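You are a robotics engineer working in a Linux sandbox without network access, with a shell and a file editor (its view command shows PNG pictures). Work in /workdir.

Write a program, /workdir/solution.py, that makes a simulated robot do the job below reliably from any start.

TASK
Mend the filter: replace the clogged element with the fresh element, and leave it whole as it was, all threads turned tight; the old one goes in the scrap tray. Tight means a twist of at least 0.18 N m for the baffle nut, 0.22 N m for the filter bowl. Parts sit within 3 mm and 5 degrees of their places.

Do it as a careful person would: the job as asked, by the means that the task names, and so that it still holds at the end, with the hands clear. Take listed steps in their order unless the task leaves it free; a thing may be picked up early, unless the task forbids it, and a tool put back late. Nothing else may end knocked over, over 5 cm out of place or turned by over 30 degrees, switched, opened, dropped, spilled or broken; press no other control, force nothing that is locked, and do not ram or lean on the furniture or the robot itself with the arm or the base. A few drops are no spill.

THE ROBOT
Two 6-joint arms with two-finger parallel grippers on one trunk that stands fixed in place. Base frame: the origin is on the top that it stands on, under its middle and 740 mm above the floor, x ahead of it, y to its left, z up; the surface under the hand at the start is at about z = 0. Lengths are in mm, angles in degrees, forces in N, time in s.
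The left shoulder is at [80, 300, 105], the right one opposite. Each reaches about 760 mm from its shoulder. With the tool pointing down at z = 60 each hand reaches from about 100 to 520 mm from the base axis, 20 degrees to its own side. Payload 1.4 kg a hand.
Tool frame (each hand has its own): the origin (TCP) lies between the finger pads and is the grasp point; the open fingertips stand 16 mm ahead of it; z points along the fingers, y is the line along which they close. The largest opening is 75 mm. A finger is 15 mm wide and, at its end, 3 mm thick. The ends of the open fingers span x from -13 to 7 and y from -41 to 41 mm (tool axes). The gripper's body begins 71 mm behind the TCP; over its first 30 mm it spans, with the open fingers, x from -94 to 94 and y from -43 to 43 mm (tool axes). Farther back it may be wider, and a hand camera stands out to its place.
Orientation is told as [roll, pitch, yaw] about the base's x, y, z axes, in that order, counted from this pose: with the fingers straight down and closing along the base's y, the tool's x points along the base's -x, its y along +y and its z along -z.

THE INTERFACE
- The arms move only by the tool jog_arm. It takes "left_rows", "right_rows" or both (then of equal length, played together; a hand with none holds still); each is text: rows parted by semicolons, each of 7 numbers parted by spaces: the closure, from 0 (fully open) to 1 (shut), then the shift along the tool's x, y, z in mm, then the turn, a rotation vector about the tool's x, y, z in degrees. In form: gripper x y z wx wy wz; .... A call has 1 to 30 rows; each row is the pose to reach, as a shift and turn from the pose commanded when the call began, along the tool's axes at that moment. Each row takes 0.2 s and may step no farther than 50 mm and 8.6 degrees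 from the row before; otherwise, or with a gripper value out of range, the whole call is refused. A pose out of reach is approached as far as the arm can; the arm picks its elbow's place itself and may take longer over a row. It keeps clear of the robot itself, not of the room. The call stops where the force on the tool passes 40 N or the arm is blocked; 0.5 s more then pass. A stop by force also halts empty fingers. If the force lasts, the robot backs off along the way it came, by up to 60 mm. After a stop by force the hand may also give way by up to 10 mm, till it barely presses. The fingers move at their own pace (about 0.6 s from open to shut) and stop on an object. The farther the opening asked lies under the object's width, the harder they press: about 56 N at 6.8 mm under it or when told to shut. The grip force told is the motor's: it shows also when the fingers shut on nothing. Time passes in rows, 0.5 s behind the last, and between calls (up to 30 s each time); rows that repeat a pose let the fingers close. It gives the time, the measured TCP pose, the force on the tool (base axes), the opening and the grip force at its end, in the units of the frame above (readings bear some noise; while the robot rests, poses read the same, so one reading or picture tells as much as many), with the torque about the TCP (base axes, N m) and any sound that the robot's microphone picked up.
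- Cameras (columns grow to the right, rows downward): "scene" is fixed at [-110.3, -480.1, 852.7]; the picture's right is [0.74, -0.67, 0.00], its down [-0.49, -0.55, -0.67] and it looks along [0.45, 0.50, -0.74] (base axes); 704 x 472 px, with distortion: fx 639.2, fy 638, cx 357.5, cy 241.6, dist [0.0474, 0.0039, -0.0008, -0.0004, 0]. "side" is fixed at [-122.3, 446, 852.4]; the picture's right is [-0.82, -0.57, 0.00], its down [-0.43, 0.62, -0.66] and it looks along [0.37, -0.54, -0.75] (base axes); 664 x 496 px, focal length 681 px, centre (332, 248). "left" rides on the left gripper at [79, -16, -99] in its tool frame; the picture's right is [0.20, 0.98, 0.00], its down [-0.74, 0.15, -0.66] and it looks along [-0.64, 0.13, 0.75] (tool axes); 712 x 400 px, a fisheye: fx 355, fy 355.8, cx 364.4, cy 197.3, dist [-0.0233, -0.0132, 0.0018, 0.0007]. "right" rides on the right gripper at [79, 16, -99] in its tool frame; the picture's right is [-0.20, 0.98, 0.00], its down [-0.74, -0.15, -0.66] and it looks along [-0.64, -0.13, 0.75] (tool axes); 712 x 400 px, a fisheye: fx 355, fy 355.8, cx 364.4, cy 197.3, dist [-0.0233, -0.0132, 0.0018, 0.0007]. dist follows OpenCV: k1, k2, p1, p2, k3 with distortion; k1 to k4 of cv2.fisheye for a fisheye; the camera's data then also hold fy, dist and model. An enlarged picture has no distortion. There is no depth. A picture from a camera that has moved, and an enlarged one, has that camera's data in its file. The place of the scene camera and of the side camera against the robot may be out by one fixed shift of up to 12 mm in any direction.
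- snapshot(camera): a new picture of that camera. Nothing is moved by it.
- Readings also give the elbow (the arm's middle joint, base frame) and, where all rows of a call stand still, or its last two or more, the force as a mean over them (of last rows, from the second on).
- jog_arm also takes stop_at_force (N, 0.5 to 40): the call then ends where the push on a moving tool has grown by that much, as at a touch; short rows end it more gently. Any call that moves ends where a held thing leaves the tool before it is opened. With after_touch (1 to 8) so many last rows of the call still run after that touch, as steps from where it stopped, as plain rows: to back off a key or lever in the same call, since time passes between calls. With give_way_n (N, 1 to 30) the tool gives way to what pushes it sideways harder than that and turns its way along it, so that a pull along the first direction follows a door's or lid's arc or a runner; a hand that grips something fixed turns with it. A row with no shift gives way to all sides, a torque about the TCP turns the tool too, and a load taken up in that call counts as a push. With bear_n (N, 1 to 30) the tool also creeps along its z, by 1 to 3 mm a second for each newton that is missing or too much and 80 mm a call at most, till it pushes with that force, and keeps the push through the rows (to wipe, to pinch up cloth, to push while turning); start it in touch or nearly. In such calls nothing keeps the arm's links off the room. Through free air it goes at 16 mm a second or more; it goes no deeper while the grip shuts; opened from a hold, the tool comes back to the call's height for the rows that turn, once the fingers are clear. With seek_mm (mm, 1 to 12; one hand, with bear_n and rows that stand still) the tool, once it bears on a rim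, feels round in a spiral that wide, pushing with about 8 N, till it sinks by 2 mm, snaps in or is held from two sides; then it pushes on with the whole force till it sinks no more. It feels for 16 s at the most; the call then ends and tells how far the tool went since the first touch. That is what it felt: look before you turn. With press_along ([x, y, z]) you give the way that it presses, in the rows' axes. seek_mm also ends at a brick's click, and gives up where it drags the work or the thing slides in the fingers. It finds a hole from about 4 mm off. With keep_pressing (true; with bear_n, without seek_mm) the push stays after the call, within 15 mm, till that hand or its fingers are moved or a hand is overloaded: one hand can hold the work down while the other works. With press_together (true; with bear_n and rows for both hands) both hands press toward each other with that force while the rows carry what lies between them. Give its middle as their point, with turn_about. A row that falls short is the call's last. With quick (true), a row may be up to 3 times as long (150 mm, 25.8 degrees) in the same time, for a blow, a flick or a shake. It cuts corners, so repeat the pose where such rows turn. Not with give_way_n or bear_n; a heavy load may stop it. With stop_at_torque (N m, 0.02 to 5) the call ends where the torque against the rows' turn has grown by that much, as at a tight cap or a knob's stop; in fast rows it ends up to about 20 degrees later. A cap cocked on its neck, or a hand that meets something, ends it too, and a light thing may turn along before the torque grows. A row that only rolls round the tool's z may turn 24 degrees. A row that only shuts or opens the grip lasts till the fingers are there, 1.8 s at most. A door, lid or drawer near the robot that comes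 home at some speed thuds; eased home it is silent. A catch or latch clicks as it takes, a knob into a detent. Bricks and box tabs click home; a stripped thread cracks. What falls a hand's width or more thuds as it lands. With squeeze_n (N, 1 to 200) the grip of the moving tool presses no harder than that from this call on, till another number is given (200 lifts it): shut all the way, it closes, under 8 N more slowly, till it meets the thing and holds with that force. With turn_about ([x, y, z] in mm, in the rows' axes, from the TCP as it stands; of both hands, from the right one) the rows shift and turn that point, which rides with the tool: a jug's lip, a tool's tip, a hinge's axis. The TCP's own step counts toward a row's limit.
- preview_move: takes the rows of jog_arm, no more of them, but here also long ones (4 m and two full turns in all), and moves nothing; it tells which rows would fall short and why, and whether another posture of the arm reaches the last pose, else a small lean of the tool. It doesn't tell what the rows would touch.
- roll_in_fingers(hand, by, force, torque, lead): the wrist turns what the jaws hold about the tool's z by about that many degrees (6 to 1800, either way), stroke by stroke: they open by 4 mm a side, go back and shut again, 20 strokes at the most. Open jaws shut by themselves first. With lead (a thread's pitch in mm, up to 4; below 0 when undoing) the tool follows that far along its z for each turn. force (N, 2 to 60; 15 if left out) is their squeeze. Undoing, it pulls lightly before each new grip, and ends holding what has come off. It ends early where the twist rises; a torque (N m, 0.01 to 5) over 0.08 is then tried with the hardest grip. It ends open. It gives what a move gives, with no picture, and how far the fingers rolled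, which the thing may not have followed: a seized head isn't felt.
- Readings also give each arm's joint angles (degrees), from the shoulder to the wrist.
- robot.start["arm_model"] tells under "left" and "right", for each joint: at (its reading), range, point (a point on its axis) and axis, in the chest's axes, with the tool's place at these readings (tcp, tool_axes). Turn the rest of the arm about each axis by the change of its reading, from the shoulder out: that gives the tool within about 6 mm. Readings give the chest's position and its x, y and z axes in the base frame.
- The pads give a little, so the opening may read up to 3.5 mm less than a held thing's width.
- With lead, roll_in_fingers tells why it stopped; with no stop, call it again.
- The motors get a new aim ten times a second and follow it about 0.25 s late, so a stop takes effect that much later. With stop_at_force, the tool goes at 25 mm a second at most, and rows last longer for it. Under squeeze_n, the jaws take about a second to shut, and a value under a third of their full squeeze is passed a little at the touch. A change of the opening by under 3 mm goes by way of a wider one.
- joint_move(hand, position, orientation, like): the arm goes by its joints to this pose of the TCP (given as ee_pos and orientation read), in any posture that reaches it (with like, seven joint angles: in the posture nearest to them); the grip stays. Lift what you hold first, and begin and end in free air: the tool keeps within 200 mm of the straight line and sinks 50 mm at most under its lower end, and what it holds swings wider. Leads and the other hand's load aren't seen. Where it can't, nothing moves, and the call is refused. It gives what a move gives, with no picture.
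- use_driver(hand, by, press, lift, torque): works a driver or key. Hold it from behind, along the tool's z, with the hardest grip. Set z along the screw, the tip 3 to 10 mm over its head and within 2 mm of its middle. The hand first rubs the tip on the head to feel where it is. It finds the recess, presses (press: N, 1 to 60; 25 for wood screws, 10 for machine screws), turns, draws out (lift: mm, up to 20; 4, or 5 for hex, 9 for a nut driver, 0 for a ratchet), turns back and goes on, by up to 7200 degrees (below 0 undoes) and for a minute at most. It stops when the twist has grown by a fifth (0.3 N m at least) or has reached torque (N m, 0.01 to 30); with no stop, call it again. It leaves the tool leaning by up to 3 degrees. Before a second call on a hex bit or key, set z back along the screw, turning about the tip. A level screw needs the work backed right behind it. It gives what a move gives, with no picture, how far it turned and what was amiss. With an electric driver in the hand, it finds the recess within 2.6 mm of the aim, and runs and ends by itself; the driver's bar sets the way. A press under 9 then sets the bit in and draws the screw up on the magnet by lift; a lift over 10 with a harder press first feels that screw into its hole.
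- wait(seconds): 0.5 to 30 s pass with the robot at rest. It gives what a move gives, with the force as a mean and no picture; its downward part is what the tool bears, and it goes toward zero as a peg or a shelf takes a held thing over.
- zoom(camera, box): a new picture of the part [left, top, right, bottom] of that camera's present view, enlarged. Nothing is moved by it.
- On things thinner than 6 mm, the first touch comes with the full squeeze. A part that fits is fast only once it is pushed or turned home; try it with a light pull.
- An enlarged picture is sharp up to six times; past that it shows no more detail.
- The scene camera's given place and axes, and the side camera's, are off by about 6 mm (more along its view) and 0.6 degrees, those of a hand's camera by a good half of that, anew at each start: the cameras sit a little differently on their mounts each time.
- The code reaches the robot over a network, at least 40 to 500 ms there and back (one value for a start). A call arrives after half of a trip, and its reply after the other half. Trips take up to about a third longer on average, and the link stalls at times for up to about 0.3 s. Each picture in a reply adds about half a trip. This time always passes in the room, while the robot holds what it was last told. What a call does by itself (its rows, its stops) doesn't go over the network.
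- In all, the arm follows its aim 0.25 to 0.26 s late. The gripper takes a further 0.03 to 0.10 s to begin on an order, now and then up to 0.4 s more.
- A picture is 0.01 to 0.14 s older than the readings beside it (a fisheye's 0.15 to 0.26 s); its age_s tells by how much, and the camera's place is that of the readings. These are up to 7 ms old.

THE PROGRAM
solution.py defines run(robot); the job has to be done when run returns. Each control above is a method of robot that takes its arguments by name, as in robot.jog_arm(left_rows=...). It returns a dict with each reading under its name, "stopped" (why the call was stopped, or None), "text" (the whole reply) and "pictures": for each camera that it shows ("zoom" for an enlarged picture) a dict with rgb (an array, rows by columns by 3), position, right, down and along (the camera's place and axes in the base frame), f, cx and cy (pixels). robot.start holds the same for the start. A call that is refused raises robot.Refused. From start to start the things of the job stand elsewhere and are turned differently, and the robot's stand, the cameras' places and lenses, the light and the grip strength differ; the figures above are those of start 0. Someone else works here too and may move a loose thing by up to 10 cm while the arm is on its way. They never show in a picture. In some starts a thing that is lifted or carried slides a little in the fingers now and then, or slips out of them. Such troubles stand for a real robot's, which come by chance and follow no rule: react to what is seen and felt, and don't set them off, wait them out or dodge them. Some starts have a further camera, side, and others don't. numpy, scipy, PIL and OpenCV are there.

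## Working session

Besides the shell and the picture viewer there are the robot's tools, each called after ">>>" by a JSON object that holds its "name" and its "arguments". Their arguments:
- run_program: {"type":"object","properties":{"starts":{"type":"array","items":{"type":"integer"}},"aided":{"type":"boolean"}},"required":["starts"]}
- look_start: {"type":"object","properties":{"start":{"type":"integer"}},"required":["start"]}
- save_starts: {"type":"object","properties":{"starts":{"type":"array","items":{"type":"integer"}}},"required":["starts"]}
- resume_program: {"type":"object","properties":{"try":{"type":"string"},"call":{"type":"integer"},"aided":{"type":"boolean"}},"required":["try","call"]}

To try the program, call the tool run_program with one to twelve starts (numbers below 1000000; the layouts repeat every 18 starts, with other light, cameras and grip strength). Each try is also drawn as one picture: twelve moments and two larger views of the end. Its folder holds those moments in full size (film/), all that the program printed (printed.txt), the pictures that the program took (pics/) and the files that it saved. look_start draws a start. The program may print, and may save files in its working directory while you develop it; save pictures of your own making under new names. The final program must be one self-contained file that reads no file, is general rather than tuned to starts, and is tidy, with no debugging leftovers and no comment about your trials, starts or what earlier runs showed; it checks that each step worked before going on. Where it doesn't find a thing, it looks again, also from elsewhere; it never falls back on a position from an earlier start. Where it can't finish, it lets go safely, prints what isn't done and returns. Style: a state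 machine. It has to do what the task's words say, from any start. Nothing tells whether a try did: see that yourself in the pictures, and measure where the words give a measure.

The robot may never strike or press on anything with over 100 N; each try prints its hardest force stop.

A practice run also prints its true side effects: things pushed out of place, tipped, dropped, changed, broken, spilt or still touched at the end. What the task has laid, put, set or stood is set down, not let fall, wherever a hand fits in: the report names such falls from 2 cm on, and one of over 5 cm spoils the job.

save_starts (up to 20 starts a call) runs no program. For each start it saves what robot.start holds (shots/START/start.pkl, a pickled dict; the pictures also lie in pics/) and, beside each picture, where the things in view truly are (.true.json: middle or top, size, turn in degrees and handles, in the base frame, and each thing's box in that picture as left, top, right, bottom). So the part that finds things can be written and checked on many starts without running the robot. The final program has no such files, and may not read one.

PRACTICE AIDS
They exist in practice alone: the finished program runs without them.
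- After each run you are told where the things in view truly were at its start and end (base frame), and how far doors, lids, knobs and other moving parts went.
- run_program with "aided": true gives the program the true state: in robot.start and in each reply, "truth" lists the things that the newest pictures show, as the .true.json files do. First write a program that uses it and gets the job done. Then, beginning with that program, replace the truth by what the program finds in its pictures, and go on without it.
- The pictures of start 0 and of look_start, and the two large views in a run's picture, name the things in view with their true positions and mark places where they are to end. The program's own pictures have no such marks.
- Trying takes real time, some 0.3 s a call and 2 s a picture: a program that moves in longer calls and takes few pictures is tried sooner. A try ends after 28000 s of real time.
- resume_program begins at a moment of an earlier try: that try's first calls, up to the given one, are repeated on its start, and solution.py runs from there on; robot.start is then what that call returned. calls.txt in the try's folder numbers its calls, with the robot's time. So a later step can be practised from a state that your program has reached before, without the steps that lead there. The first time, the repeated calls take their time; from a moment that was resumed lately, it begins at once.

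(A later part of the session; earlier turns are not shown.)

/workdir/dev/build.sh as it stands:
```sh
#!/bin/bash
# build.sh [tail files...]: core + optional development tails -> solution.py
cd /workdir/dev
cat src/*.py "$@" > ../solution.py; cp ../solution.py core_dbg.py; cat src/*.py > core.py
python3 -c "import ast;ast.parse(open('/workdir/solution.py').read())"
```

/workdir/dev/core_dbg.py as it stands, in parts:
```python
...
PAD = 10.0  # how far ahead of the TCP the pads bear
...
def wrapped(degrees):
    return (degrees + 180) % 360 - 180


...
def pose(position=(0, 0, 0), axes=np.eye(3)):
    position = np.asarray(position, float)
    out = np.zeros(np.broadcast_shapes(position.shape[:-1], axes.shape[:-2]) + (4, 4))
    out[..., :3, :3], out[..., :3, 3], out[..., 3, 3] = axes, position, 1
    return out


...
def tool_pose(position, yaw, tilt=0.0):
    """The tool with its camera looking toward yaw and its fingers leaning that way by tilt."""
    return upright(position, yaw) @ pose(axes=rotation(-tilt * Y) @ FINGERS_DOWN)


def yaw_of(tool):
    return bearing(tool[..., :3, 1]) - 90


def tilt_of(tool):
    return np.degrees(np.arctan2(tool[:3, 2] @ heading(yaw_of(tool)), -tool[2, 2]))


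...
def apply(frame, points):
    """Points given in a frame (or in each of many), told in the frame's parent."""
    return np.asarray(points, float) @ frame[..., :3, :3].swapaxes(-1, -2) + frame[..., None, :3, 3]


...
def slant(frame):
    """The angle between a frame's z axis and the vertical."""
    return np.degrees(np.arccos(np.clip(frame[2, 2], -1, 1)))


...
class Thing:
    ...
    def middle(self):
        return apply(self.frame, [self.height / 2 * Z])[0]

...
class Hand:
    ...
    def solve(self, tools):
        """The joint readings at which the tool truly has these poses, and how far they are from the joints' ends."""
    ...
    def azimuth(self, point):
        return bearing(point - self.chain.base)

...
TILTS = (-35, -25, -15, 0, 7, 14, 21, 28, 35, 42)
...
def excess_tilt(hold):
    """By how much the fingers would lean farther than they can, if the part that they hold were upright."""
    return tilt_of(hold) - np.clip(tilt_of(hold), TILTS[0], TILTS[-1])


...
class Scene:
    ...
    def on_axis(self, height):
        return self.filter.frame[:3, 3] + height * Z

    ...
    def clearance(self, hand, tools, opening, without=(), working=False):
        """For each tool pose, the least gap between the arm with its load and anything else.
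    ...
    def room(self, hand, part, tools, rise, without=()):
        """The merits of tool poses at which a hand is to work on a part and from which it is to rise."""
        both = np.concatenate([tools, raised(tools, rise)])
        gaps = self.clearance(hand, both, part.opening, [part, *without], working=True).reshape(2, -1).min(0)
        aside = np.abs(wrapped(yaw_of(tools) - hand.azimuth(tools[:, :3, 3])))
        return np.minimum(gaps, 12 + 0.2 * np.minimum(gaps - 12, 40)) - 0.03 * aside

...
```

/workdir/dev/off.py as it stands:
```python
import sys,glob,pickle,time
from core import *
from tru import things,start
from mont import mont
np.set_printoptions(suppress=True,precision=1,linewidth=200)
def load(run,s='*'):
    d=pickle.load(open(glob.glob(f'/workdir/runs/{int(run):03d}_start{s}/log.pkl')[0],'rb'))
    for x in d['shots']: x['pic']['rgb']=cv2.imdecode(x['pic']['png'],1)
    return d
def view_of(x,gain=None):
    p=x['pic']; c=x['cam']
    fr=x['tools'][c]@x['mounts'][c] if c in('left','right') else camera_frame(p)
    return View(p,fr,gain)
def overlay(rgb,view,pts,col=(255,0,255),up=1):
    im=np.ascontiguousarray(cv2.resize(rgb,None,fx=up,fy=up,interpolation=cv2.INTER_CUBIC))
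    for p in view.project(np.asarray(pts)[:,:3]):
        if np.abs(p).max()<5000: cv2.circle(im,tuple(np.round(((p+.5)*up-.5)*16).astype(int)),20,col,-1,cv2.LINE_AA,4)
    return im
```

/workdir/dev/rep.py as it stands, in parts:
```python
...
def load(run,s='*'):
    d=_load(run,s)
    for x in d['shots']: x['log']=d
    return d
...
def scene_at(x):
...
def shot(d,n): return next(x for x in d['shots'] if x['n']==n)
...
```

```bash
cd /workdir/dev; sed -n 291,560p src/06*.py; cat trace.py; cat lay.py; cat sl.sh
```

```text
                            return
                        break
        scene.ruled_out[thing].clear()
        raise Setback(f"the {thing.name} is not to be seen")

    # ------------------------------------------------------------ taking and placing

    def grips(self, part, destination):
        """The ways to take a part up, best first; those that do not serve at its destination count for less."""
        scene, stances = self.scene, []
        if part.fallen:
            return ranked(stance for hand in self.hands for stance in scene.fallen_stances(hand, part))
        foot = part.frame[:3, 3]
        for hand, tilt in product(self.hands, TILTS):
            hold = part.hold(tilt)
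            here = scene.stances(hand, part, hold, foot)
            there = here and scene.stances(hand, part, hold, destination)
            reach = np.linalg.norm([foot, destination] - hand.chain.base, axis=1).mean()
            penalty = 0.09 * abs(tilt) + 0.008 * reach + 3 * self.failures[part, hand, tilt] + (0 if there else 9)
            ceiling = min(there[0].merit, ROOMY) if there else ROOMY
            stances += [stance._replace(merit=min(stance.merit, ceiling) + 0.01 * stance.merit - penalty) for stance in here]
        return ranked(stances)

    def reach_for(self, part, destination):
        """Bring a hand's open fingers over a part; gives the stance."""
        stance = self.approach(self.grips(part, destination), part.lift, part.opening)
        self.last_grip = part, stance.hand, round(tilt_of(stance.hold))
        return stance

    def descend_on(self, hand, part, grasp):
        self.move(hand, hand.between(hand.tool, hand.within_reach(raised(grasp, 0.7 * part.lift)), 10))
        self.move(hand, hand.between(hand.tool, grasp, 5), stop_at_force=GUARD_FORCE)

    def grip(self, hand, part, grasp, squeeze):
        """Shut the fingers on a part that they are round."""
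        hand.settle(grasp, 2.5 if part.mounted else 1.5)
        hand.close(squeeze)
        if abs(hand.opening - (part.waist[1] if part.fallen else part.width)) > 3.5:
            raise Setback(f"the grip on the {part.name} is {hand.opening:.0f} mm wide")
        across = hand.tool[:3, 1]
        hand.take(part, pose(across * (across @ (hand.tool - part.frame)[:3, 3])) @ part.frame)

    def grip_mounted(self, part, destination):
        """Grip a part that is on the filter; gives the stance."""
        self.scene.mount(part)
        stance = self.reach_for(part, destination)
        hand, grasp = stance.hand, stance.frame @ stance.hold
        if not self.take_bearings(hand):
            raise Setback(f"the {hand.side} hand does not see the filter")
        self.descend_on(hand, part, grasp)
        self.take_bearings(hand)
        self.grip(hand, part, grasp, part.squeeze)
        return stance

    def pick_up(self, part, destination):
        """Take a part from the table, unless it is found not to be where it was."""
        stance, before = self.reach_for(part, destination), part.frame
        hand = stance.hand
        if self.look_at(hand, part):
            grasp = part.frame @ np.linalg.inv(before) @ stance.frame @ stance.hold
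            if hand.passes(grasp[None]):
                self.descend_on(hand, part, grasp)
                self.grip(hand, part, grasp, part.squeeze)
                self.lift(hand, 40)
                self.scene.gauge(hand)

    def fetch(self, part, destination):
        """Get a part into a hand, with a hold that serves at its destination; gives the hand."""
        for _ in range(12):
            hand = self.holder(part)
            if part.mounted:
                self.lift_off(self.grip_mounted(part, destination).hand)
            elif not hand:
                try:
                    self.pick_up(part, destination)
                except NoWay:
                    if not self.make_room(part):
                        self.scene.ruled_out[part].append(part.middle * [1, 1, 0])
                        self.lose(part)
                        raise
            elif abs(excess_tilt(hand.hold)) > 8 or not self.scene.stances(hand, part, hand.hold, destination):
                self.park(hand)
            else:
                return hand
        raise Setback(f"no hand can carry the {part.name} to its place")

    def lift_off(self, hand):
        """Lift a loose part clear of the filter."""
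        part = hand.load
        part.mounted = False
        for _ in range(3):
            if part.frame[2, 3] > part.clear - 3:
                return
            self.lift(hand, part.clear - part.frame[2, 3] + 1)
            self.scene.gauge(hand)

    def lower(self, hand, frame):
        """Bring the load down until it rests at about a pose; gives how much higher it rests."""
        part = hand.load
        near = raised(frame, 4) @ hand.hold
        self.move(hand, hand.between(hand.tool, near, 8), stop_at_force=GUARD_FORCE)
        hand.settle(near, 1.0)
        self.check(hand, hand.jog(np.zeros((10, 6)), **hand.bear(4)))
        return part.frame[2, 3] - frame[2, 3]

    def let_go(self, hand):
        """Open the fingers and draw them up clear of what they held."""
        part = hand.load
        hand.open(part.opening if part else FULL_OPENING)
        if part and part.mounted:
            self.scene.mount(part)
        self.lift(hand, part.lift if part else 45)

    def set_down(self, hand, frame):
        part = hand.load
        self.scene.gauge(hand)
        if self.lower(hand, frame) > 9:
            self.lift(hand, 40)
            raise Setback(f"something lies under the {part.name}")
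        self.let_go(hand)
        part.frame = upright(frame[:3, 3] * [1, 1, 0])
        self.look_at(hand, part)

    def park(self, hand, wanted=None):
        """Set the load down as nearly upright as the fingers can lean; it rights itself when let go."""
        leaning = pose(axes=rotation(excess_tilt(hand.hold) * Y))
        leaning = raised(leaning, -apply(leaning, hand.load.skin())[:, 2].min())
        stances = self.scene.parking(hand, leaning @ hand.hold, wanted)
        self.set_down(hand, self.approach(stances, 35).frame @ leaning)

    def make_room(self, part):
        """Move the loose part that is nearest to one which no hand can get at; tells whether there was one."""
        gaps = {other: np.linalg.norm(other.middle - part.middle) for other in self.scene.parts
                if other is not part and other.frame is not None and not (other.mounted or self.scene.in_tray(other))}
        other = min(gaps, key=gaps.get, default=None)
        if other is None or gaps[other] > 220:
            return False
        if not self.holder(other):
            self.pick_up(other, other.frame[:3, 3] * [1, 1, 0])
        if self.holder(other):
            self.park(self.holder(other), part)
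        return True

    def put_on(self, part):
        """Bring a part down over the stem until it rests on its seat or on its thread; gives the hand."""
        scene, seat = self.scene, self.scene.on_axis(part.seat)
        hand = self.fetch(part, seat)
        home = self.approach(scene.stances(hand, part, hand.hold, seat), part.clear - part.seat).frame
        if not self.take_bearings(hand):
            self.park(hand)
            raise Setback(f"the {hand.side} hand does not see the filter")
        scene.gauge(hand)
        hand.settle(hand.within_reach(raised(home, part.clear - part.seat) @ hand.hold), 1.5)
        part.backed_off = part.thread.whole if part.thread else 0.0
        if self.lower(hand, raised(home, part.level - part.seat)) > (7 if part.thread else 11):
            self.lift_off(hand)
            raise Setback(f"the {part.name} does not go down on the filter")
        part.mounted = True
        return hand

    # ------------------------------------------------------------ threads

    def turn(self, hand, yaw, step=7.9, **options):
        """Turn the gripped part along its thread until the tool has a yaw; gives why it stopped, or None."""
        part, start = hand.load, hand.yaw
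        turns = np.linspace(0, yaw - start, int(np.ceil(abs(yaw - start) / step)) + 1)[1:]
        rises = np.outer(turns / 360 * part.thread.pitch, Z)
        tools = displacement(np.c_[rises, np.outer(turns, Z)], self.scene.on_axis(0)) @ hand.tool
        stopped = hand.follow(tools, quick=step > 8, **options)
        part.backed_off += hand.yaw - start
        self.check(hand, None)
        return stopped

    def regrip(self, hand, hold, yaw, squeeze, look):
        """Let go of a part on the filter, swing round it and grip it again."""
        part = hand.load
        hand.open(part.opening)
        self.scene.mount(part)
        grasps = upright(part.frame[:3, 3], np.linspace(hand.yaw, yaw, int(abs(yaw - hand.yaw) / 22) + 2)[1:]) @ hold
        self.check(hand, hand.follow(grasps, hold=2, quick=True))
        if look:
            self.take_bearings(hand)
        self.grip(hand, part, grasps[-1], squeeze)

    def comes_up(self, hand):
        """Pull lightly at the gripped part; tells whether it follows."""
        before = hand.tool[2, 3]
        self.check(hand, hand.go(raised(hand.tool, 12), 5, hold=2))
        if hand.tool[2, 3] - before > 3.5:
            return True
        self.check(hand, hand.go(raised(hand.tool, -12), 10))
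        return False

    def set_aside(self, part):
        hand = self.unscrew(part) if part.mounted else self.holder(part)
        if hand:
            self.park(hand)

    def unscrew(self, part):
        """Turn a part back stroke by stroke until it comes off; gives the hand."""
        _, hand, _, hold = self.grip_mounted(part, self.scene.on_axis(part.seat))
        low, high, _ = self.scene.stroke(hand, part, hold)
        for count in range(1, int(2 * part.thread.whole / (high - low))):
            self.check(hand, self.turn(hand, high, 7.9 if count == 1 else 15))
            if part.backed_off > 0.9 * part.thread.whole and self.comes_up(hand):
                self.lift_off(hand)
                return hand
            self.regrip(hand, hold, low, part.squeeze, count % 6 == 0)
        raise Setback(f"the {part.name} does not come off")

    def screw_on(self, part):
        """Set a part on its thread, run it down stroke by stroke and tighten it."""
        scene, whole = self.scene, part.thread.whole
        hand = self.grip_mounted(part, scene.on_axis(part.seat)).hand if part.mounted else self.put_on(part)
        hold = part.hold(tilt_of(hand.hold))
        low, high, _ = scene.stroke(hand, part, hold)
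        if part.backed_off > whole - 90:
            if hand.yaw < low + 40:
                self.regrip(hand, hold, high, part.squeeze, False)
            self.check(hand, self.turn(hand, low, **hand.bear(4)))
            if self.comes_up(hand):
                self.lift_off(hand)
                raise Setback(f"the thread of the {part.name} has not caught")
        frictions = [0.0]
        for count in range(int(2 * whole / (high - low))):
            self.regrip(hand, hold, high, part.squeeze, count % 6 == 0)
            near = part.backed_off < high - low + 120
            if not self.turn(hand, low, 7.9 if near else 15, stop_at_torque=0.1 if near else 0.2):
                frictions.append(hand.twist)
            elif self.tighten(hand, hold, min((low + high) / 2 + 40, high), np.median(frictions)):
                jammed = part.backed_off > whole / 3
                self.let_go(hand)
                if jammed:
                    self.unscrew(part)
                    raise Setback(f"the {part.name} has jammed short of its seat")
                return
        raise Setback(f"the {part.name} does not come tight")

    def tighten(self, hand, hold, yaw, friction):
        """Turn a seated part on in small steps; tells whether the twist has risen to what is wanted."""
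        part = hand.load
        self.regrip(hand, hold, yaw, FIRM_SQUEEZE, False)
        twists = []
        for _ in range(24):
            self.check(hand, self.turn(hand, hand.yaw - 3.5, hold=3))
            twists.append(hand.twist - max(friction, 0.0))
            if np.mean(twists[-2:]) > max(part.thread.torque, np.mean(twists[:2]) + 0.12):
                return True
        return False


def run(robot):
    Job(robot).run()


# ---- development only
import pickle, time, traceback
np.set_printoptions(suppress=True, precision=1, linewidth=220)
def say(*a):
    with open('log.txt','a') as f: print(*a,file=f)
_print=print
class Spy:
    """records pictures and the truth"""
    def __init__(s,robot):
        s.robot=robot; s.start=robot.start; s.Refused=robot.Refused; s.last=robot.start; s.shots=[]; s.n=0; s.truth={}; s.note(robot.start); s.job=None; s.prof={}; s.t0=time.time(); s.stack=[]
    def note(s,r):
        for t in r.get('truth',[]):
            if 'centre' in t: s.truth[t['name']]=t
    def __getattr__(s,name):
        def call(**kw):
            t=time.time(); r=getattr(s.robot,name)(**kw); s.n+=1; s.note(r); k=(name,any(h.load is not None for h in s.job.hands),s.stack[0][:5] if s.stack else ''); s.prof[k]=s.prof.get(k,0)+np.array([1,time.time()-t,r.get('clock',s.last['clock'])-s.last['clock']])
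            if 'right_ee_pos' in r: s.last=r
            if name in('snapshot','zoom'):
                p=dict(r['pictures']['zoom' if name=='zoom' else kw['camera']]); p['png']=cv2.imencode('.png',p.pop('rgb'))[1]; J=s.job
                s.shots.append(dict(n=s.n,cam=kw['camera'],pic=p,stack=list(s.stack),truth=dict(s.truth),hands={h.side:dict(tool=h.tool,mount=h.mount,errors=h.errors.copy(),spread=h.spread.copy(),reading=h.reading,opening=h.opening,hold=h.hold,load=h.load and h.load.name) for h in J.hands},frames={t.name:t.frame for t in J.scene.things}))
            elif name=='preview_move':
                if 'fall short' in r['text']: say('     pv',s.n,r['text'].split('(')[1][:150])
            elif r.get('stopped'): say('     !',s.n,r['stopped'][:110])
            extra=[l for l in r.get('text','').split('\n') if 'sound' in l or 'hear' in l]
            if extra: say('     sound',s.n,extra)
            return r
        return call
    def save(s): pickle.dump(dict(shots=s.shots),open('log.pkl','wb'))
def run(robot):
    spy=Spy(robot); J=spy.job=Job(spy); S=J.scene; t0=time.process_time()
    def rel(name):
        t=spy.truth.get(name); F=spy.F
        return None if t is None or F is None else '%s t%s'%(np.array(t['centre'],float)-F,t.get('tilt'))
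    spy.F=np.array([*spy.truth['filter bowl']['centre'][:2],0.]) if 'filter bowl' in spy.truth else None
    def mine(t):
        return None if t.frame is None or S.filter.frame is None else '%s t%.0f'%(apply(t.frame,[getattr(t,'height',0)/2*Z])[0]-S.on_axis(0),slant(t.frame))
    def hs(h):
        p=h.tool[:3,3]-(S.on_axis(0) if S.filter.frame is not None else 0)
        return '%s%s y%.0f l%.0f w%.1f F%s Mz%.2f'%(h.side[0].upper(),p,wrapped(yaw_of(h.tool)),180-slant(h.tool),h.opening,np.array(spy.last[h.side+'_ft_force']).round().astype(int),h.twist)
    def brief(v):
        if isinstance(v,Thing): return v.name.split()[v.name[:2] in('fi','ba','sc') and ' ' in v.name]
        if isinstance(v,(bool,np.bool_,str)): return str(v)[:30]
        if isinstance(v,(int,float)): return '%.1f'%v
        if isinstance(v,Fit): return 'q%.2f n%d'%(v.quality,v.count)
        return ''
    fits=[]; fe=fit_edges
    def fit(*a,**k):
        f=fe(*a,**k); fits.append(f); return f
    globals()['fit_edges']=fit
    def wrap(o,name):
        f=getattr(o,name)
        def g(*a,**k):
            spy.stack.append(name); h=next((x for x in a if isinstance(x,Hand)),o if isinstance(o,Hand) else None); th=next((x for x in a if isinstance(x,Thing)),h and h.load); before=h and h.tool; hold=h and h.hold; del fits[:]; out='!'
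            try:
                out=f(*a,**k); return out
            finally:
                spy.stack.pop(); line=[spy.n,'%.0fs'%spy.last['clock'],name,brief(th),brief(out)]
                if name=='approach' and out!='!': line+=[out.hand.side,'tilt %.0f aside %.0f merit %.0f rank %d'%(tilt_of(out.hold),wrapped(bearing(out.frame[:3,0])-out.hand.azimuth(out.frame[:3,3])),out.merit,[x is out for x in a[0]].index(True))]
                if name=='find_fingers': line+=[h.mount[:3,3]]
                elif h: line+=[hs(h)]
                if name=='correct': line+=['d',difference(h.tool,before)]
                if name in('gauge','grip') and h.load: line+=['hold',h.hold[:3,3],'%.0f %.0f'%tuple(np.degrees(h.hold[:2,2]))]
                if name in('correct','gauge','look_at','spot') and fits: line+=[brief(fits[-1])]
                if name in('gauge','look_at','spot') and th: line+=['me',mine(th),'true',rel(th.name)]
                if name=='turn' and th: line+=['b%.0f g%.0f'%(th.backed_off,spy.last[h.side+'_gripper_force'])]
                say(*line)
        setattr(o,name,g)
    for n in 'approach look_at find grip lift lower turn comes_up tighten let_go'.split(): wrap(J,n)
    for n in 'correct gauge spot'.split(): wrap(S,n)
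    for h in J.hands: wrap(h,'find_fingers')
    mv=J.move
    def move(h,tools,**k):
        try: mv(h,tools,**k)
        finally:
            d=difference(h.tool,tools[-1])
            if np.abs(d[:3]).max()>7 or np.abs(d[3:]).max()>4: say('     miss',spy.n,spy.stack[-1],d,[k for k in spy.last if k[:4] not in('left','righ','ches') and k not in('clock','text','stopped','truth','pictures')])
    J.move=move
    for k,f in list(J.states.items()):
        def w(k=k,f=f):
            say('==',k.name,spy.n,'cpu %.0f'%(time.process_time()-t0)); spy.stack=[k.name]
            try: return f()
            except (Setback,spy.Refused) as e: say('SETBACK',spy.n,e); raise
        J.states[k]=w
    try: J.run()
    except Exception: say(traceback.format_exc()); _print('CRASH')
    finally: say('END',spy.n,spy.last['clock'],time.ctime(spy.t0),time.ctime()); spy.save()

# ---- practice only: lay parts gently on their side, then forget where they are
PLAN={(205,34):'bowl nut',(366,-116):'fresh clogged',(168,-110):'nut fresh',(163,-80):'clogged bowl',(355,11):'fresh nut',(224,-187):'bowl fresh'}
_fetch=Job.fetch
def fetch(J,part,destination):
    if not hasattr(J,'todo'):
        c=next(t for t in J.robot.start['truth'] if t['name']=='fresh element' and 'centre' in t)['centre'] if any(t['name']=='fresh element' for t in J.robot.start['truth']) else J.robot.truth['fresh element']['centre']
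        J.todo=next((v.split() for k,v in PLAN.items() if np.hypot(c[0]-k[0],c[1]-k[1])<4),[])
    key=next((k for k in J.todo if k in part.name),None)
    if key:
        J.todo.remove(key); S=J.scene; want=-35 if key=='nut' else -15
        if part.mounted: J.park(_fetch(J,part,S.on_axis(50)))
        g=J.grips; J.grips=lambda p,d:sorted(g(p,d),key=lambda s:abs(tilt_of(s.hold)-want))
        try:
            while not J.holder(part): J.pick_up(part,part.frame[:3,3]*[1,1,0])
        finally: del J.grips
        h=J.holder(part); lean=pose(axes=rotation((tilt_of(h.hold)-45)*Y)); lean=raised(lean,-apply(lean,part.skin())[:,2].min())
        J.lower(h,J.approach(S.parking(h,lean@h.hold,None),35).frame@lean); J.let_go(h); J.lose(part); say('LAID',J.robot.n,part.name,slant(lean))
        raise Setback('laid on its side for practice')
    return _fetch(J,part,destination)
Job.fetch=fetch
#!/bin/bash
# sl.sh RUN START from to : compact log lines between two call numbers
awk -v a=${3:-0} -v b=${4:-99999} '{n=$1; if($1=="LAID"||$1=="!"||$1=="pv"||$1=="miss"||$1=="sound"||$1=="SETBACK")n=$2; if($1=="==")n=$3; if(n+0>=a&&n+0<=b)print}' /workdir/runs/$(printf %03d $1)_start$2/log.txt | sed -E 's/ +/ /g; s/\[ /[/g; s/; the commanded.*//' | grep -vE " (turn|let_go) " | cut -c1-${5:-190}
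```

```bash
cd /workdir/dev; grep -n "LAID\|SETBACK\|==" ../runs/033_start60/log.txt | cut -c1-150; cat ../runs/033_start60/printed.txt
```

```text
1:== SURVEY 0 cpu 0
23:== REMOVE_BOWL 58 cpu 35
52:== REMOVE_NUT 110 cpu 42
92:== SCRAP_CLOGGED 194 cpu 49
114:LAID 231 clogged element 61.58604879049209
115:SETBACK 231 laid on its side for practice
119:== SCRAP_CLOGGED 237 cpu 67
120:== FIT_FRESH 237 cpu 67
129:SETBACK 252 the right hand has stopped 18 mm short
130:== FIT_FRESH 252 cpu 71
133:SETBACK 256 the right hand has stopped 23 mm short
134:== FIT_FRESH 256 cpu 74
143:== FIT_NUT 271 cpu 80
195:== FIT_BOWL 362 cpu 86
Setback in 'put the clogged element in the scrap tray': laid on its side for practice
Setback in 'put the fresh element in': the right hand has stopped 18 mm short
Setback in 'put the fresh element in': the right hand has stopped 23 mm short
The filter is mended.
```

```bash
cd /workdir/dev; ./sl.sh 33 60 205 271 | grep -v " pv "; ls ../runs/033_start60/ ../runs/033_start60/film | head -30
```

```text
205 382s gauge clogged True R[-1.3 -1.2 140.4] y54 l7 w29.0 F[-1 -1 0] Mz0.02 hold [1.6 -0.5 29.5] 5 0 q0.69 n66 me [-2.4 -1.9 130.9] t2 true [-1. 0. 129.] t1
208 388s approach right tilt 5 aside 0 merit 27 rank 0
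209 388s gauge clogged True R[-142.7 -63.8 66.1] y73 l5 w29.0 F[0 1 0] Mz0.01 hold [1.3 -0.5 29.6] 4 1 q0.77 n71 me [-143.5 -64.7 56.4] t1 true [-143. -63. 53.] t2
211 394s lower clogged 4.0 R[-141.7 -65.6 33.6] y73 l4 w29.0 F[1 1 5] Mz0.01
213 397s lift R[-141.8 -67.2 80.7] y73 l4 w55.2 F[-1 0 -1] Mz0.03
214 397s look_at clogged True R[-141.8 -67.2 80.7] y73 l4 w55.2 F[-1 0 -1] Mz0.03 q0.92 n92 me [-143.1 -68.6 23.3] t0 true [-144. -68. 20.] t0
217 402s approach right tilt -15 aside -40 merit 11 rank 0
218 402s look_at clogged True R[-140.8 -66.1 82.6] y33 l15 w55.2 F[-1 0 0] Mz-0.01 q0.97 n94 me [-144.4 -70.8 23.5] t0 true [-144. -68. 20.] t0
222 409s grip clogged R[-142.4 -69.1 33.2] y32 l15 w28.7 F[-1 1 0] Mz0.04 hold [2.6 0. 29.7] -15 -0
223 411s lift clogged R[-142.2 -70.6 70.4] y32 l16 w28.7 F[0 0 0] Mz0.00
224 411s gauge clogged True R[-142.2 -70.6 70.4] y32 l16 w28.7 F[0 0 0] Mz0.00 hold [2.5 -0. 31.1] -16 1 q0.92 n89 me [-144.1 -72. 59.3] t1 true [-144. -69. 57.] t1
227 417s approach right tilt 45 aside 50 merit 26 rank 0
229 422s lower clogged 1.6 R[-130.4 -87.1 31.4] y123 l46 w28.7 F[-2 -2 2] Mz-0.03
231 425s lift R[-131.1 -88.2 73.2] y124 l46 w54.9 F[0 0 0] Mz0.00
LAID 231 clogged element 61.58604879049209
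SETBACK 231 laid on its side for practice
234 430s spot clogged False q0.25 n25 me None true [-135. -84. 15.] t90
237 435s spot clogged True q0.25 n11 me [-31.5 254.1 15. ] t90 true [-135. -84. 15.] t90
237 435s find clogged 
== SCRAP_CLOGGED 237 cpu 67
== FIT_FRESH 237 cpu 67
240 448s approach right tilt -15 aside -70 merit 9 rank 0
241 448s look_at fresh True R[91.7 -113.7 79.4] y-39 l15 w54.9 F[0 0 0] Mz-0.01 q0.91 n89 me [85.9 -105.6 19.8] t0 true [86. -106. 20.] t0
245 454s grip fresh R[86.7 -106.6 28.6] y-39 l15 w28.9 F[4 0 0] Mz0.06 hold [1.2 0.2 28.8] -15 -0
246 456s lift fresh R[87.2 -107.3 64.8] y-39 l15 w28.9 F[1 0 -1] Mz0.01
247 456s gauge fresh True R[87.2 -107.3 64.8] y-39 l15 w28.9 F[1 0 -1] Mz0.01 hold [1.8 -0.3 29.1] -15 0 q0.86 n83 me [85.9 -106. 55.6] t1 true [86. -107. 56.] t0
251 465s approach right tilt 45 aside 50 merit 26 rank 0
 miss 252 lower [2.4 10.9 14.1 3.2 -0.1 0.5] []
252 467s lower fresh ! R[-127.5 -75.8 47.1] y123 l48 w28.8 F[1 2 4] Mz0.01
SETBACK 252 the right hand has stopped 18 mm short
== FIT_FRESH 252 cpu 71
 miss 256 approach [-7.3 -13. -16.9 -3.8 1.7 -1. ] []
256 475s approach !
SETBACK 256 the right hand has stopped 23 mm short
== FIT_FRESH 256 cpu 74
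260 480s approach right tilt -16 aside 90 merit 7 rank 1
261 480s correct fresh True R[-0.3 5.9 137.4] y144 l15 w28.8 F[-1 -3 -1] Mz-0.03 d [-1.1 -0.4 -1.5 0. 0.2 0. ] q0.95 n122
262 480s gauge fresh True R[-0.3 5.9 137.4] y144 l15 w28.8 F[-1 -3 -1] Mz-0.03 hold [1.7 -0.1 30.1] -14 0 q0.91 n89 me [1.4 4.9 127.3] t2 true [1. 5. 127.] t3
268 492s lower fresh 0.6 R[-0.7 1.5 80.8] y144 l14 w28.8 F[0 0 5] Mz-0.01
270 495s lift R[-0.7 1.1 123.9] y144 l14 w54.6 F[0 -1 -1] Mz-0.01
271 495s correct True R[-0.7 1.6 122.6] y144 l14 w54.6 F[0 -1 -1] Mz-0.01 d [-0. 0.5 -1.3 0.1 -0. -0.1] q0.95 n155
== FIT_NUT 271 cpu 80
../runs/033_start60/:
calls.txt
film
film.png
log.pkl
log.txt
pics
printed.txt
solution.py

../runs/033_start60/film:
00_0s.png
01_35s.png
02_78s.png
03_106s.png
04_151s.png
05_189s.png
06_271s.png
07_343s.png
08_475s.png
09_589s.png
10_768s.png
11_820s.png
```

```bash
cd /workdir/dev; export OMP_NUM_THREADS=1; cat t31.py; cat rep.py; ./build.sh >/dev/null; python3 t31.py 33 60 '[234,237]' clogged
```

```text
from rep import *
import sys
d=load(sys.argv[1],sys.argv[2]); ims=[];tags=[]
for n in eval(sys.argv[3]):
    x=shot(d,n); S,h,v=scene_at(x); th=getattr(S,sys.argv[4] if len(sys.argv)>4 else 'fresh'); th.frame=None
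    if h and x['stack'][0]=='SURVEY' and S.filter.frame is not None: S.correct(h,v,whole_filter_edges)
    print(n,'true',x['truth'][th.name]['centre'],'gain',v.gain.round(2)*100,'filter',S.filter.frame is not None and S.on_axis(0),'leaflet',S.leaflet.frame[:3,3],bearing(S.leaflet.frame[:3,0]).round(),x['truth'].get('leaflet',{}).get('centre'))
    print('  blobs',v.blobs(*th.blob)[:8,:2].round().tolist()); P=S.patches(v,th); print('  patches',np.array(P)[:6,:2].tolist() if len(P) else P)
    del fits[:]; fr,q=S.identify(v,th,P[:4]); print('  ->',q,fr is not None and (apply(fr,[th.height/2*Z])[0],slant(fr)))
    print('  fits',[(apply(f.frame,[th.height/2*Z])[0].round().tolist(),round(slant(f.frame)),round(f.quality,2),f.count) for f,_ in fits if f.quality>.45])
    f,e=max(fits,key=lambda a:a[0].quality*a[0].count**.2) if fits else (None,None)
    ims.append(drawn(x,v,e,640)); tags.append(str(n)); ims.append(np.repeat((cv2.resize(v.stains[th.blob.colour],ims[-1].shape[1::-1])*255).astype(np.uint8)[...,None],3,2)); tags.append('')
mont(ims,cols=2,tags=tags)
"""replay helpers for trace logs"""
from off import *
import core
class R: pass
_S={}
_load=load
def load(run,s='*'):
    d=_load(run,s)
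    for x in d['shots']: x['log']=d
    return d
def gain_of(x,h):
    d=x['log']; k='gain'+h.side
    if k not in d: d[k]=np.median([View(y['pic'],y['hands'][h.side]['tool']@y['hands'][h.side]['mount']).gain for y in d['shots'] if y['cam']==h.side and y['pic'].get('model')=='fisheye'][:3],0)
    return d[k]
def scene_at(x):
    if 'S' not in _S:
        r=R(); r.start=start(0); _S['S']=Scene([Hand(r,k) for k in('right','left')])
    S=_S['S']
    for t in S.things:
        if t.name not in('shoulder','mast'): t.frame=x['frames'].get(t.name)
    for h in S.hands:
        d=x['hands'][h.side]; h.mount=d['mount'].copy();  h.errors=d['errors'].copy(); h.spread=d['spread'].copy(); h.reading=d['reading']; h.opening=d['opening']; h.hold=d['hold']
        h.load=next((p for p in S.parts if p.name==d['load']),None); h.angles=h.chain.inverse(h.reading[None])[0][0]; h.locate()
        h.errors[9:12]+=(d['tool']-h.tool)[:3,3]; h.errors[12:]+=difference(d['tool'],h.tool)[3:]; h.locate()
    h=next((h for h in S.hands if h.side==x['cam']),None); p=x['pic']
    v=View(p,h.tool@h.mount,None if p.get("model")=="fisheye" else gain_of(x,h)) if h else View(p,camera_frame(p))
    if h: h.zoom=lambda pts:v
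    return S,h,v
def shot(d,n): return next(x for x in d['shots'] if x['n']==n)
fits=[]; _fe=core.fit_edges
def _fit(view,edges_at,*a,**k):
    f=_fe(view,edges_at,*a,**k); fits.append((f,edges_at(f.frame))); return f
core.fit_edges=_fit
def drawn(x,v,edges,size=520):
    rgb=x['pic']['rgb']; up=size/max(rgb.shape[:2]); im=np.ascontiguousarray(cv2.resize(rgb,None,fx=up,fy=up,interpolation=cv2.INTER_AREA if up<1 else cv2.INTER_CUBIC))
    if edges is None or not len(edges): return im
    px,nm=edges_in_picture(v,edges); sc=v.pixels_per_mm(edges[:,:3].mean(0)); off,st=nearest_steps(v,edges[:,9].astype(int),px,nm,max(2,.8*sc)); ok=(abs(off)<max(1,.55*sc))&(st>.02)
    for p,o in zip(px,ok):
        if np.abs(p).max()<5000: cv2.circle(im,tuple(np.round(((p+.5)*up-.5)*16).astype(int)),20,(0,255,0) if o else(255,0,255),-1,cv2.LINE_AA,4)
    return im
def show(run,s,ns,cols=3,size=520):
    d=load(run,s); ims=[]; tags=[]
    for n in ns:
        x=shot(d,n); S,h,v=scene_at(x); del fits[:]; st=x['stack']; fr=v.frame.copy()
        if 'gauge' in st: r=S.gauge(h)
        elif 'look_at' in st:
            c=v.on_level([v.size/2],15)[0]; th=min([t for t in [S.tray,*S.parts] if t.frame is not None and t is not h.load],key=lambda t:np.linalg.norm(t.frame[:3,3]-c)+(t is S.tray and not h.load)*30); r=S.match(v,th,[th.frame],18)
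        elif S.filter.frame is not None: r=S.correct(h,v,whole_filter_edges if st[0]=='SURVEY' else None)
        v.frame=fr; f,e=fits[-1] if fits else(None,None)
        ims.append(drawn(x,v,e,size)); tags.append('%d %s '%(n,st[-1])+('q%.2f n%d'%(f.quality,f.count) if f else ''))
    mont(ims,cols=cols,tags=tags)
if __name__=='__main__': show(sys.argv[1],sys.argv[2],eval(sys.argv[3]),*[int(a) for a in sys.argv[4:]])
234 true [145.0, -94.0, 15.0] gain [113. 118. 119.] filter [273.3  -8.8   0. ] leaflet [582.   0.   0.] 10.0 [583.0, -7.0, 133.0]
  blobs [[274.0, -42.0], [535.0, 0.0], [274.0, -114.0], [226.0, -96.0], [163.0, -78.0], [145.0, -15.0], [118.0, 39.0], [106.0, 114.0]]
  patches [[274.0, -114.0], [226.0, -96.0]]
  -> 0.0 False
  fits []
237 true [145.0, -94.0, 15.0] gain [111. 116. 117.] filter [273.3  -8.8   0. ] leaflet [582.   0.   0.] 10.0 [583.0, -7.0, 133.0]
  blobs [[142.0, -120.0], [238.0, 108.0], [307.0, 243.0], [241.0, 243.0], [319.0, -132.0], [226.0, -105.0], [100.0, 252.0], [232.0, 162.0]]
  patches [[142.0, -120.0], [238.0, 108.0], [241.0, 243.0], [319.0, -132.0], [226.0, -105.0], [223.0, -27.0]]
  -> 1.0 (array([241.8, 245.3,  15. ]), np.float64(89.99999999999999))
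  fits [([139.0, -101.0, 12.0], 92, np.float64(0.78), 79), ([139.0, -101.0, 12.0], 92, np.float64(0.78), 79), ([139.0, -101.0, 12.0], 92, np.float64(0.78), 79), ([245.0, 136.0, 15.0], 90, np.float64(0.71), 25), ([245.0, 136.0, 15.0], 90, np.float64(0.71), 25), ([245.0, 136.0, 15.0], 90, np.float64(0.71), 25), ([242.0, 245.0, 14.0], 90, np.float64(1.0), 25)]
```

View /workdir/pics/a.png

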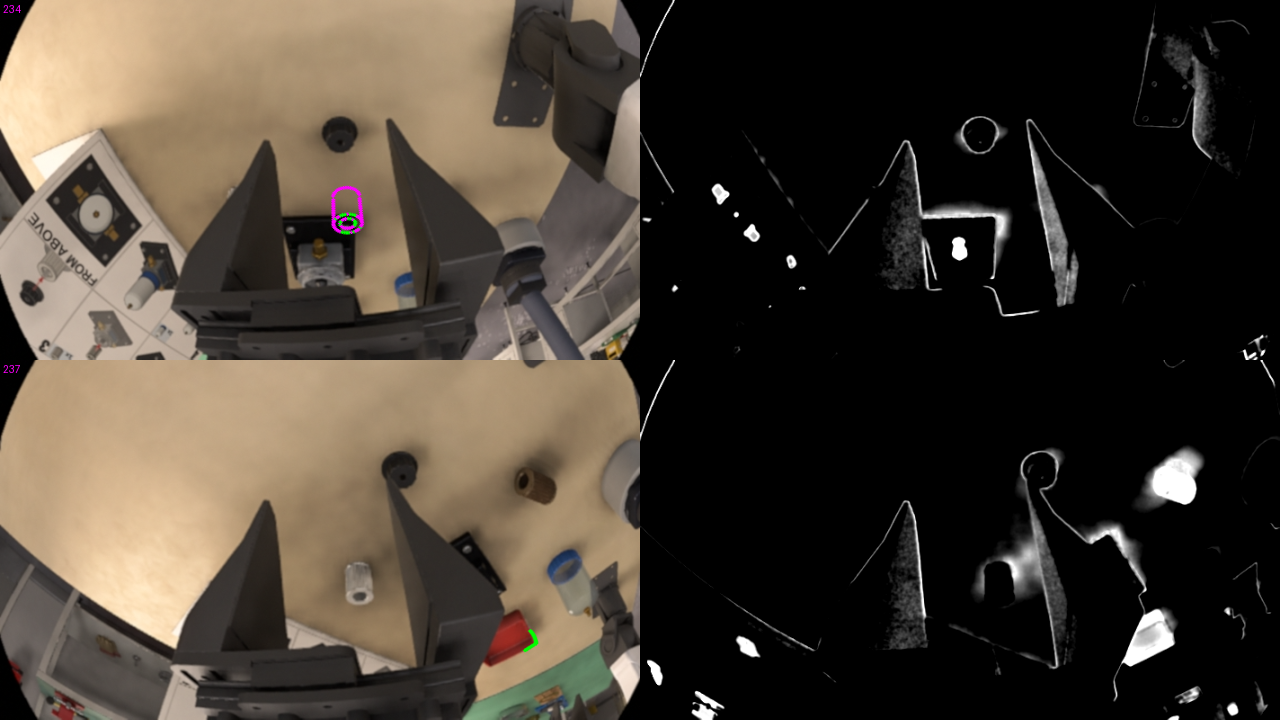

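```bash
cd /workdir/dev; grep "LAID\|SETBACK\|==" ../runs/033_start69/log.txt | cut -c1-150; 
```

```text
== SURVEY 0 cpu 0
== REMOVE_BOWL 61 cpu 33
== REMOVE_NUT 116 cpu 41
== SCRAP_CLOGGED 193 cpu 48
== FIT_FRESH 222 cpu 53
LAID 244 fresh element 60.192708252218154
SETBACK 244 laid on its side for practice
== FIT_FRESH 248 cpu 63
SETBACK 480 no hand can carry the fresh element to its place
== FIT_FRESH 480 cpu 120
SETBACK 700 no hand can carry the fresh element to its place
== FIT_FRESH 700 cpu 174
SETBACK 924 no hand can carry the fresh element to its place
== FIT_FRESH 924 cpu 232
SETBACK 1160 no hand can carry the fresh element to its place
== FIT_FRESH 1160 cpu 296
SETBACK 1383 no hand can carry the fresh element to its place
```

```bash
cd /workdir/dev; grep "LAID\|SETBACK\|==" ../runs/033_start67/log.txt | cut -c1-150; echo;  grep "LAID\|SETBACK\|==" ../runs/033_start68/log.txt | cut -c1-150
```

```text
== SURVEY 0 cpu 0
== REMOVE_BOWL 58 cpu 34
== REMOVE_NUT 118 cpu 41
== SCRAP_CLOGGED 197 cpu 48
LAID 245 clogged element 60.3078273024338
SETBACK 245 laid on its side for practice
== SCRAP_CLOGGED 260 cpu 75
== FIT_FRESH 307 cpu 83
== FIT_NUT 336 cpu 89
== FIT_BOWL 424 cpu 95
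LAID 445 filter bowl 59.90349275937111
SETBACK 445 laid on its side for practice
== FIT_BOWL 451 cpu 103
SETBACK 451 no hand can get there
== FIT_BOWL 470 cpu 110
SETBACK 470 no hand can get there
== FIT_BOWL 491 cpu 118
SETBACK 491 no hand can get there
== FIT_BOWL 514 cpu 127
SETBACK 514 no hand can get there
== FIT_BOWL 537 cpu 135
SETBACK 537 no hand can get there

== SURVEY 0 cpu 0
== REMOVE_BOWL 60 cpu 55
== REMOVE_NUT 116 cpu 62
== SCRAP_CLOGGED 193 cpu 68
== FIT_FRESH 219 cpu 74
LAID 239 fresh element 59.95780152774988
SETBACK 239 laid on its side for practice
== FIT_FRESH 248 cpu 86
== FIT_NUT 306 cpu 102
SETBACK 315 the grip on the baffle nut is 30 mm wide
== FIT_NUT 317 cpu 104
== FIT_BOWL 403 cpu 110
```

```bash
cd /workdir/dev; ./sl.sh 33 69 244 330 | grep -v " pv " | grep -v " lift "
```

```text
LAID 244 fresh element 60.192708252218154
SETBACK 244 laid on its side for practice
248 462s spot fresh True q0.50 n21 me [90.9 -121.6 15. ] t90 true [85. -120. 15.] t90
248 462s find fresh 
== FIT_FRESH 248 cpu 63
248 462s approach !
252 475s approach right tilt 0 aside 0 merit 12 rank 0
253 475s look_at bowl True R[89.4 -225.7 122.2] y4 l0 w74.9 F[0 1 1] Mz0.01 q0.95 n115 me [89.9 -226.6 47.8] t0 true [81. -227. 49.] t0
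257 483s grip bowl R[89.6 -226.7 37. ] y3 l0 w55.2 F[-1 0 1] Mz-0.03 hold [-0.3 0. 37.6] 0 -0
259 484s gauge bowl True R[90.1 -226.5 72.9] y3 l0 w55.2 F[0 0 -1] Mz0.04 hold [-0. 0.1 38.3] 0 0 q0.93 n112 me [90.2 -226.5 83.1] t1 true [82. -228. 84.] t0
262 489s approach right tilt 0 aside 0 merit 34 rank 0
263 489s gauge bowl True R[59.4 -301.2 75.8] y-15 l1 w55.2 F[1 -1 0] Mz0.00 hold [-0.2 -0. 38.5] 1 0 q0.95 n114 me [59.6 -301.2 85.8] t0 true [48. -301. 87.] t0
266 495s lower bowl -1.1 R[59.9 -300.7 37.4] y-15 l1 w55.2 F[1 0 5] Mz0.03
269 499s look_at bowl True R[59.1 -300.5 119.8] y-15 l0 w74.8 F[0 0 -1] Mz0.04 q0.91 n108 me [59.4 -301.6 47.8] t0 true [49. -301. 49.] t0
269 499s approach !
271 499s approach right tilt 0 aside 0 merit 12 rank 0
272 499s look_at bowl True R[59.1 -300.5 119.8] y-15 l0 w74.8 F[0 0 -1] Mz0.04 q0.92 n110 me [59.3 -301.5 47.9] t0 true [49. -301. 49.] t0
276 509s grip bowl R[59.2 -300.9 36.9] y-15 l0 w54.8 F[-1 0 1] Mz0.02 hold [-0.3 -0.1 37.5] -0 0
278 511s gauge bowl True R[59.2 -301. 73.2] y-16 l0 w54.8 F[0 -1 -1] Mz-0.01 hold [-0.1 -0.1 38. ] 0 0 q0.97 n115 me [59.4 -300.9 83.8] t1 true [49. -301. 85.] t0
280 511s approach right tilt 0 aside 0 merit 34 rank 0
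281 511s gauge bowl True R[59.2 -301. 73.2] y-16 l0 w54.8 F[0 -1 -1] Mz-0.01 hold [-0.2 -0. 38.1] 0 0 q0.95 n114 me [59.6 -301. 83.6] t1 true [49. -301. 85.] t0
284 519s lower bowl -1.0 R[59.5 -300.3 37.1] y-15 l1 w54.8 F[1 0 4] Mz0.01
287 523s look_at bowl True R[59.1 -300. 120.7] y-15 l1 w74.8 F[-1 1 -1] Mz0.02 q0.90 n109 me [59.6 -300.6 47.9] t0 true [49. -300. 49.] t0
287 523s approach !
289 523s approach right tilt 0 aside 0 merit 12 rank 0
290 523s look_at bowl True R[59.1 -300. 120.7] y-15 l1 w74.8 F[-1 1 -1] Mz0.02 q0.88 n107 me [59.6 -300.5 47.7] t0 true [49. -300. 49.] t0
294 533s grip bowl R[59.9 -300.8 37.2] y-15 l1 w54.8 F[0 -1 0] Mz0.01 hold [0.4 0.1 38. ] -1 -0
296 535s gauge bowl True R[59.8 -300.6 73. ] y-15 l1 w54.8 F[0 1 -1] Mz-0.02 hold [0.3 0. 38.3] -0 0 q0.96 n114 me [59.6 -300.5 83.2] t1 true [49. -301. 84.] t0
298 535s approach right tilt -0 aside 0 merit 34 rank 0
299 535s gauge bowl True R[59.8 -300.6 73. ] y-15 l1 w54.8 F[0 1 -1] Mz-0.02 hold [0.3 0. 38.3] 0 -0 q0.95 n113 me [59.6 -300.5 83.2] t1 true [49. -301. 84.] t0
303 544s lower bowl -1.0 R[60. -299.9 37.4] y-15 l1 w54.8 F[1 -1 5] Mz0.02
306 548s look_at bowl True R[60.9 -300.5 118.8] y-15 l0 w74.8 F[0 0 -1] Mz0.02 q0.94 n112 me [59.6 -300.6 47.6] t0 true [49. -300. 49.] t0
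306 548s approach !
309 552s approach right tilt 0 aside 0 merit 12 rank 0
310 552s look_at bowl True R[60.6 -300.5 123.3] y-15 l0 w74.8 F[1 1 1] Mz0.00 q0.92 n109 me [59.7 -300.6 48.1] t0 true [49. -300. 49.] t0
314 560s grip bowl R[58.9 -300.4 38.4] y-15 l0 w54.8 F[0 -1 1] Mz0.03 hold [-0.8 0. 38.8] 0 -0
316 561s gauge bowl True R[60.1 -301.3 74.5] y-15 l0 w54.8 F[1 0 -1] Mz0.01 hold [-0.3 -0. 39.1] 1 0 q0.96 n115 me [60.5 -301.3 83.9] t1 true [50. -301. 85.] t0
318 561s approach right tilt 1 aside 0 merit 34 rank 0
319 561s gauge bowl True R[60.1 -301.3 74.5] y-15 l0 w54.8 F[1 0 -1] Mz0.01 hold [-0.4 0. 39.2] 1 0 q0.96 n115 me [60.5 -301.4 83.9] t1 true [50. -301. 85.] t0
322 570s lower bowl -1.1 R[59.4 -300.7 38.1] y-15 l1 w54.8 F[0 0 4] Mz-0.01
325 574s look_at bowl True R[59.8 -300.8 120. ] y-15 l1 w75.1 F[-1 0 0] Mz-0.04 q0.95 n113 me [59.2 -301. 47.7] t0 true [49. -300. 49.] t0
325 574s approach !
327 574s approach right tilt 0 aside 0 merit 12 rank 0
328 574s look_at bowl True R[59.8 -300.8 120. ] y-15 l1 w75.1 F[-1 0 0] Mz-0.04 q0.92 n110 me [59.2 -301. 47.7] t0 true [49. -300. 49.] t0
```

```bash
cd /workdir/dev; export OMP_NUM_THREADS=1; cat > t34.py <<'E'
from rep import *
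import sys
d=load(sys.argv[1],sys.argv[2]); x=shot(d,int(sys.argv[3])); S,h,v=scene_at(x); part=getattr(S,sys.argv[4])
for p in S.parts: p.mounted = p.frame is not None and np.linalg.norm((p.middle-S.on_axis(0))[:2])<10
print('filter',S.on_axis(0),yaw_of(S.filter.frame))
for t in [S.tray,S.leaflet,*S.parts]: print(t.name,t.frame is not None and (t.middle.round(),round(slant(t.frame)),round(yaw_of(t.frame))),x['truth'].get(t.name,{}).get('centre'))
for hand in S.hands:
    waist, lie = apply(part.frame, [part.waist[0] * Z])[0], yaw_of(part.frame)
    for yaw in (lie,lie+180):
        tools=np.array([tool_pose(waist, yaw, tilt) @ pose(-PAD * Z) for tilt in TILTS])
        print(hand.side,'aside %.0f'%wrapped(yaw-hand.azimuth(waist)),'reach %.0f'%np.linalg.norm(waist-hand.chain.base))
        print('  room',S.room(hand,part,tools,45).round())
        print('  slack',hand.solve(tools)[1].round(), 'clear',S.clearance(hand,tools,part.opening,[part]).round())
        print('  excess',np.round([excess_tilt(np.linalg.inv(part.frame)@t) for t in tools]), 'tilt',np.round([tilt_of(np.linalg.inv(part.frame)@t) for t in tools]))
print(TILTS)
E
python3 t34.py 33 69 253 fresh; python3 t34.py 33 67 464 bowl 2>&1 | tail -30; ./sl.sh 33 67 440 470 | grep -v " pv " | grep -v " lift "
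```

```text
filter [220.3 -59.5   0. ] 2.87832321709692
scrap tray (array([224., 163.,  -2.]), 0, 3) [240.0, 160.0, 13.0]
leaflet (array([ 492., -188.,    0.]), 0, -2) [490.0, -196.0, 133.0]
filter bowl (array([ 310., -285.,   48.]), 0, 0) [311.0, -287.0, 49.0]
baffle nut (array([102., -90.,  10.]), 0, 0) [110.0, -85.0, 9.0]
clogged element (array([223., 163.,  23.]), 0, 0) [241.0, 162.0, 24.0]
fresh element (array([ 311., -181.,   15.]), 90, -2) [315.0, -180.0, 15.0]
right aside -28 reach 280
  room [-73. -41.  -8.  13.  13.  13.  13.  12.  12.  12.]
  slack [-5.  6. 16. 31. 37. 32. 25. 19. 13.  7.] clear [-100.  -40.   -7.   21.   20.   19.   19.   18.   18.   18.]
  excess [13. 23. 33. 48. 55. 62. 69. 76. 83. 90.] tilt [ 55.  65.  75.  90.  97. 104. 111. 118. 125. 132.]
right aside 152 reach 280
  room [ -58.  -64.  -72.  -86.  -93. -100. -107. -114. -121. -128.]
  slack [-24. -26. -29. -35. -38. -41. -43. -46. -49. -52.] clear [-100. -100. -100. -100. -100. -100. -100. -100. -100. -100.]
  excess [-90. -80. -70. -55. -48. -41. -34. -27. -20. -13.] tilt [-125. -115. -105.  -90.  -83.  -76.  -69.  -62.  -55.  -48.]
left aside 60 reach 544
  room [-246. -246. -246. -246. -246. -246. -246. -246.  -14.   11.]
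  slack [-100. -100. -100. -100. -100. -100. -100.  -10.   20.   32.] clear [-100. -100. -100. -100. -100. -100. -100. -100.   18.   18.]
  excess [13. 23. 33. 48. 55. 62. 69. 76. 83. 90.] tilt [ 55.  65.  75.  90.  97. 104. 111. 118. 125. 132.]
left aside -120 reach 544
  room [  -9.  -10.  -13. -248. -248. -248. -248. -248. -248. -248.]
  slack [  -4.   -5.   -6. -100. -100. -100. -100. -100. -100. -100.] clear [-100. -100. -100. -100. -100. -100. -100. -100. -100. -100.]
  excess [-90. -80. -70. -55. -48. -41. -34. -27. -20. -13.] tilt [-125. -115. -105.  -90.  -83.  -76.  -69.  -62.  -55.  -48.]
(-35, -25, -15, 0, 7, 14, 21, 28, 35, 42)
Traceback (most recent call last):
  File "/workdir/dev/t34.py", line 3, in <module>
    d=load(sys.argv[1],sys.argv[2]); x=shot(d,int(sys.argv[3])); S,h,v=scene_at(x); part=getattr(S,sys.argv[4])
                                       ~~~~^^^^^^^^^^^^^^^^^^^^
  File "/workdir/dev/rep.py", line 29, in shot
    def shot(d,n): return next(x for x in d['shots'] if x['n']==n)
                          ~~~~^^^^^^^^^^^^^^^^^^^^^^^^^^^^^^^^^^^^
StopIteration
441 864s approach right tilt 45 aside 50 merit 28 rank 0
443 870s lower bowl 1.8 R[-139.4 -1. 48. ] y122 l46 w54.5 F[1 -1 5] Mz-0.01
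LAID 445 filter bowl 59.90349275937111
SETBACK 445 laid on its side for practice
448 878s spot bowl False me None true [-146. -22. 29.] t92
451 881s spot bowl True q0.81 n104 me [-189.2 49.7 28.3] t91 true [-146. -22. 29.] t92
451 881s find bowl 
== FIT_BOWL 451 cpu 103
451 881s approach !
SETBACK 451 no hand can get there
454 887s spot bowl False me None true [-146. -22. 29.] t92
457 890s spot bowl False me None true [-146. -22. 29.] t92
460 894s spot bowl False me None true [-146. -22. 29.] t92
467 904s spot bowl False me None true [-146. -22. 29.] t92
470 908s spot bowl True q0.86 n108 me [-188.2 53.1 28.3] t91 true [-146. -22. 29.] t92
470 908s find bowl 
== FIT_BOWL 470 cpu 110
470 908s approach !
SETBACK 470 no hand can get there
```

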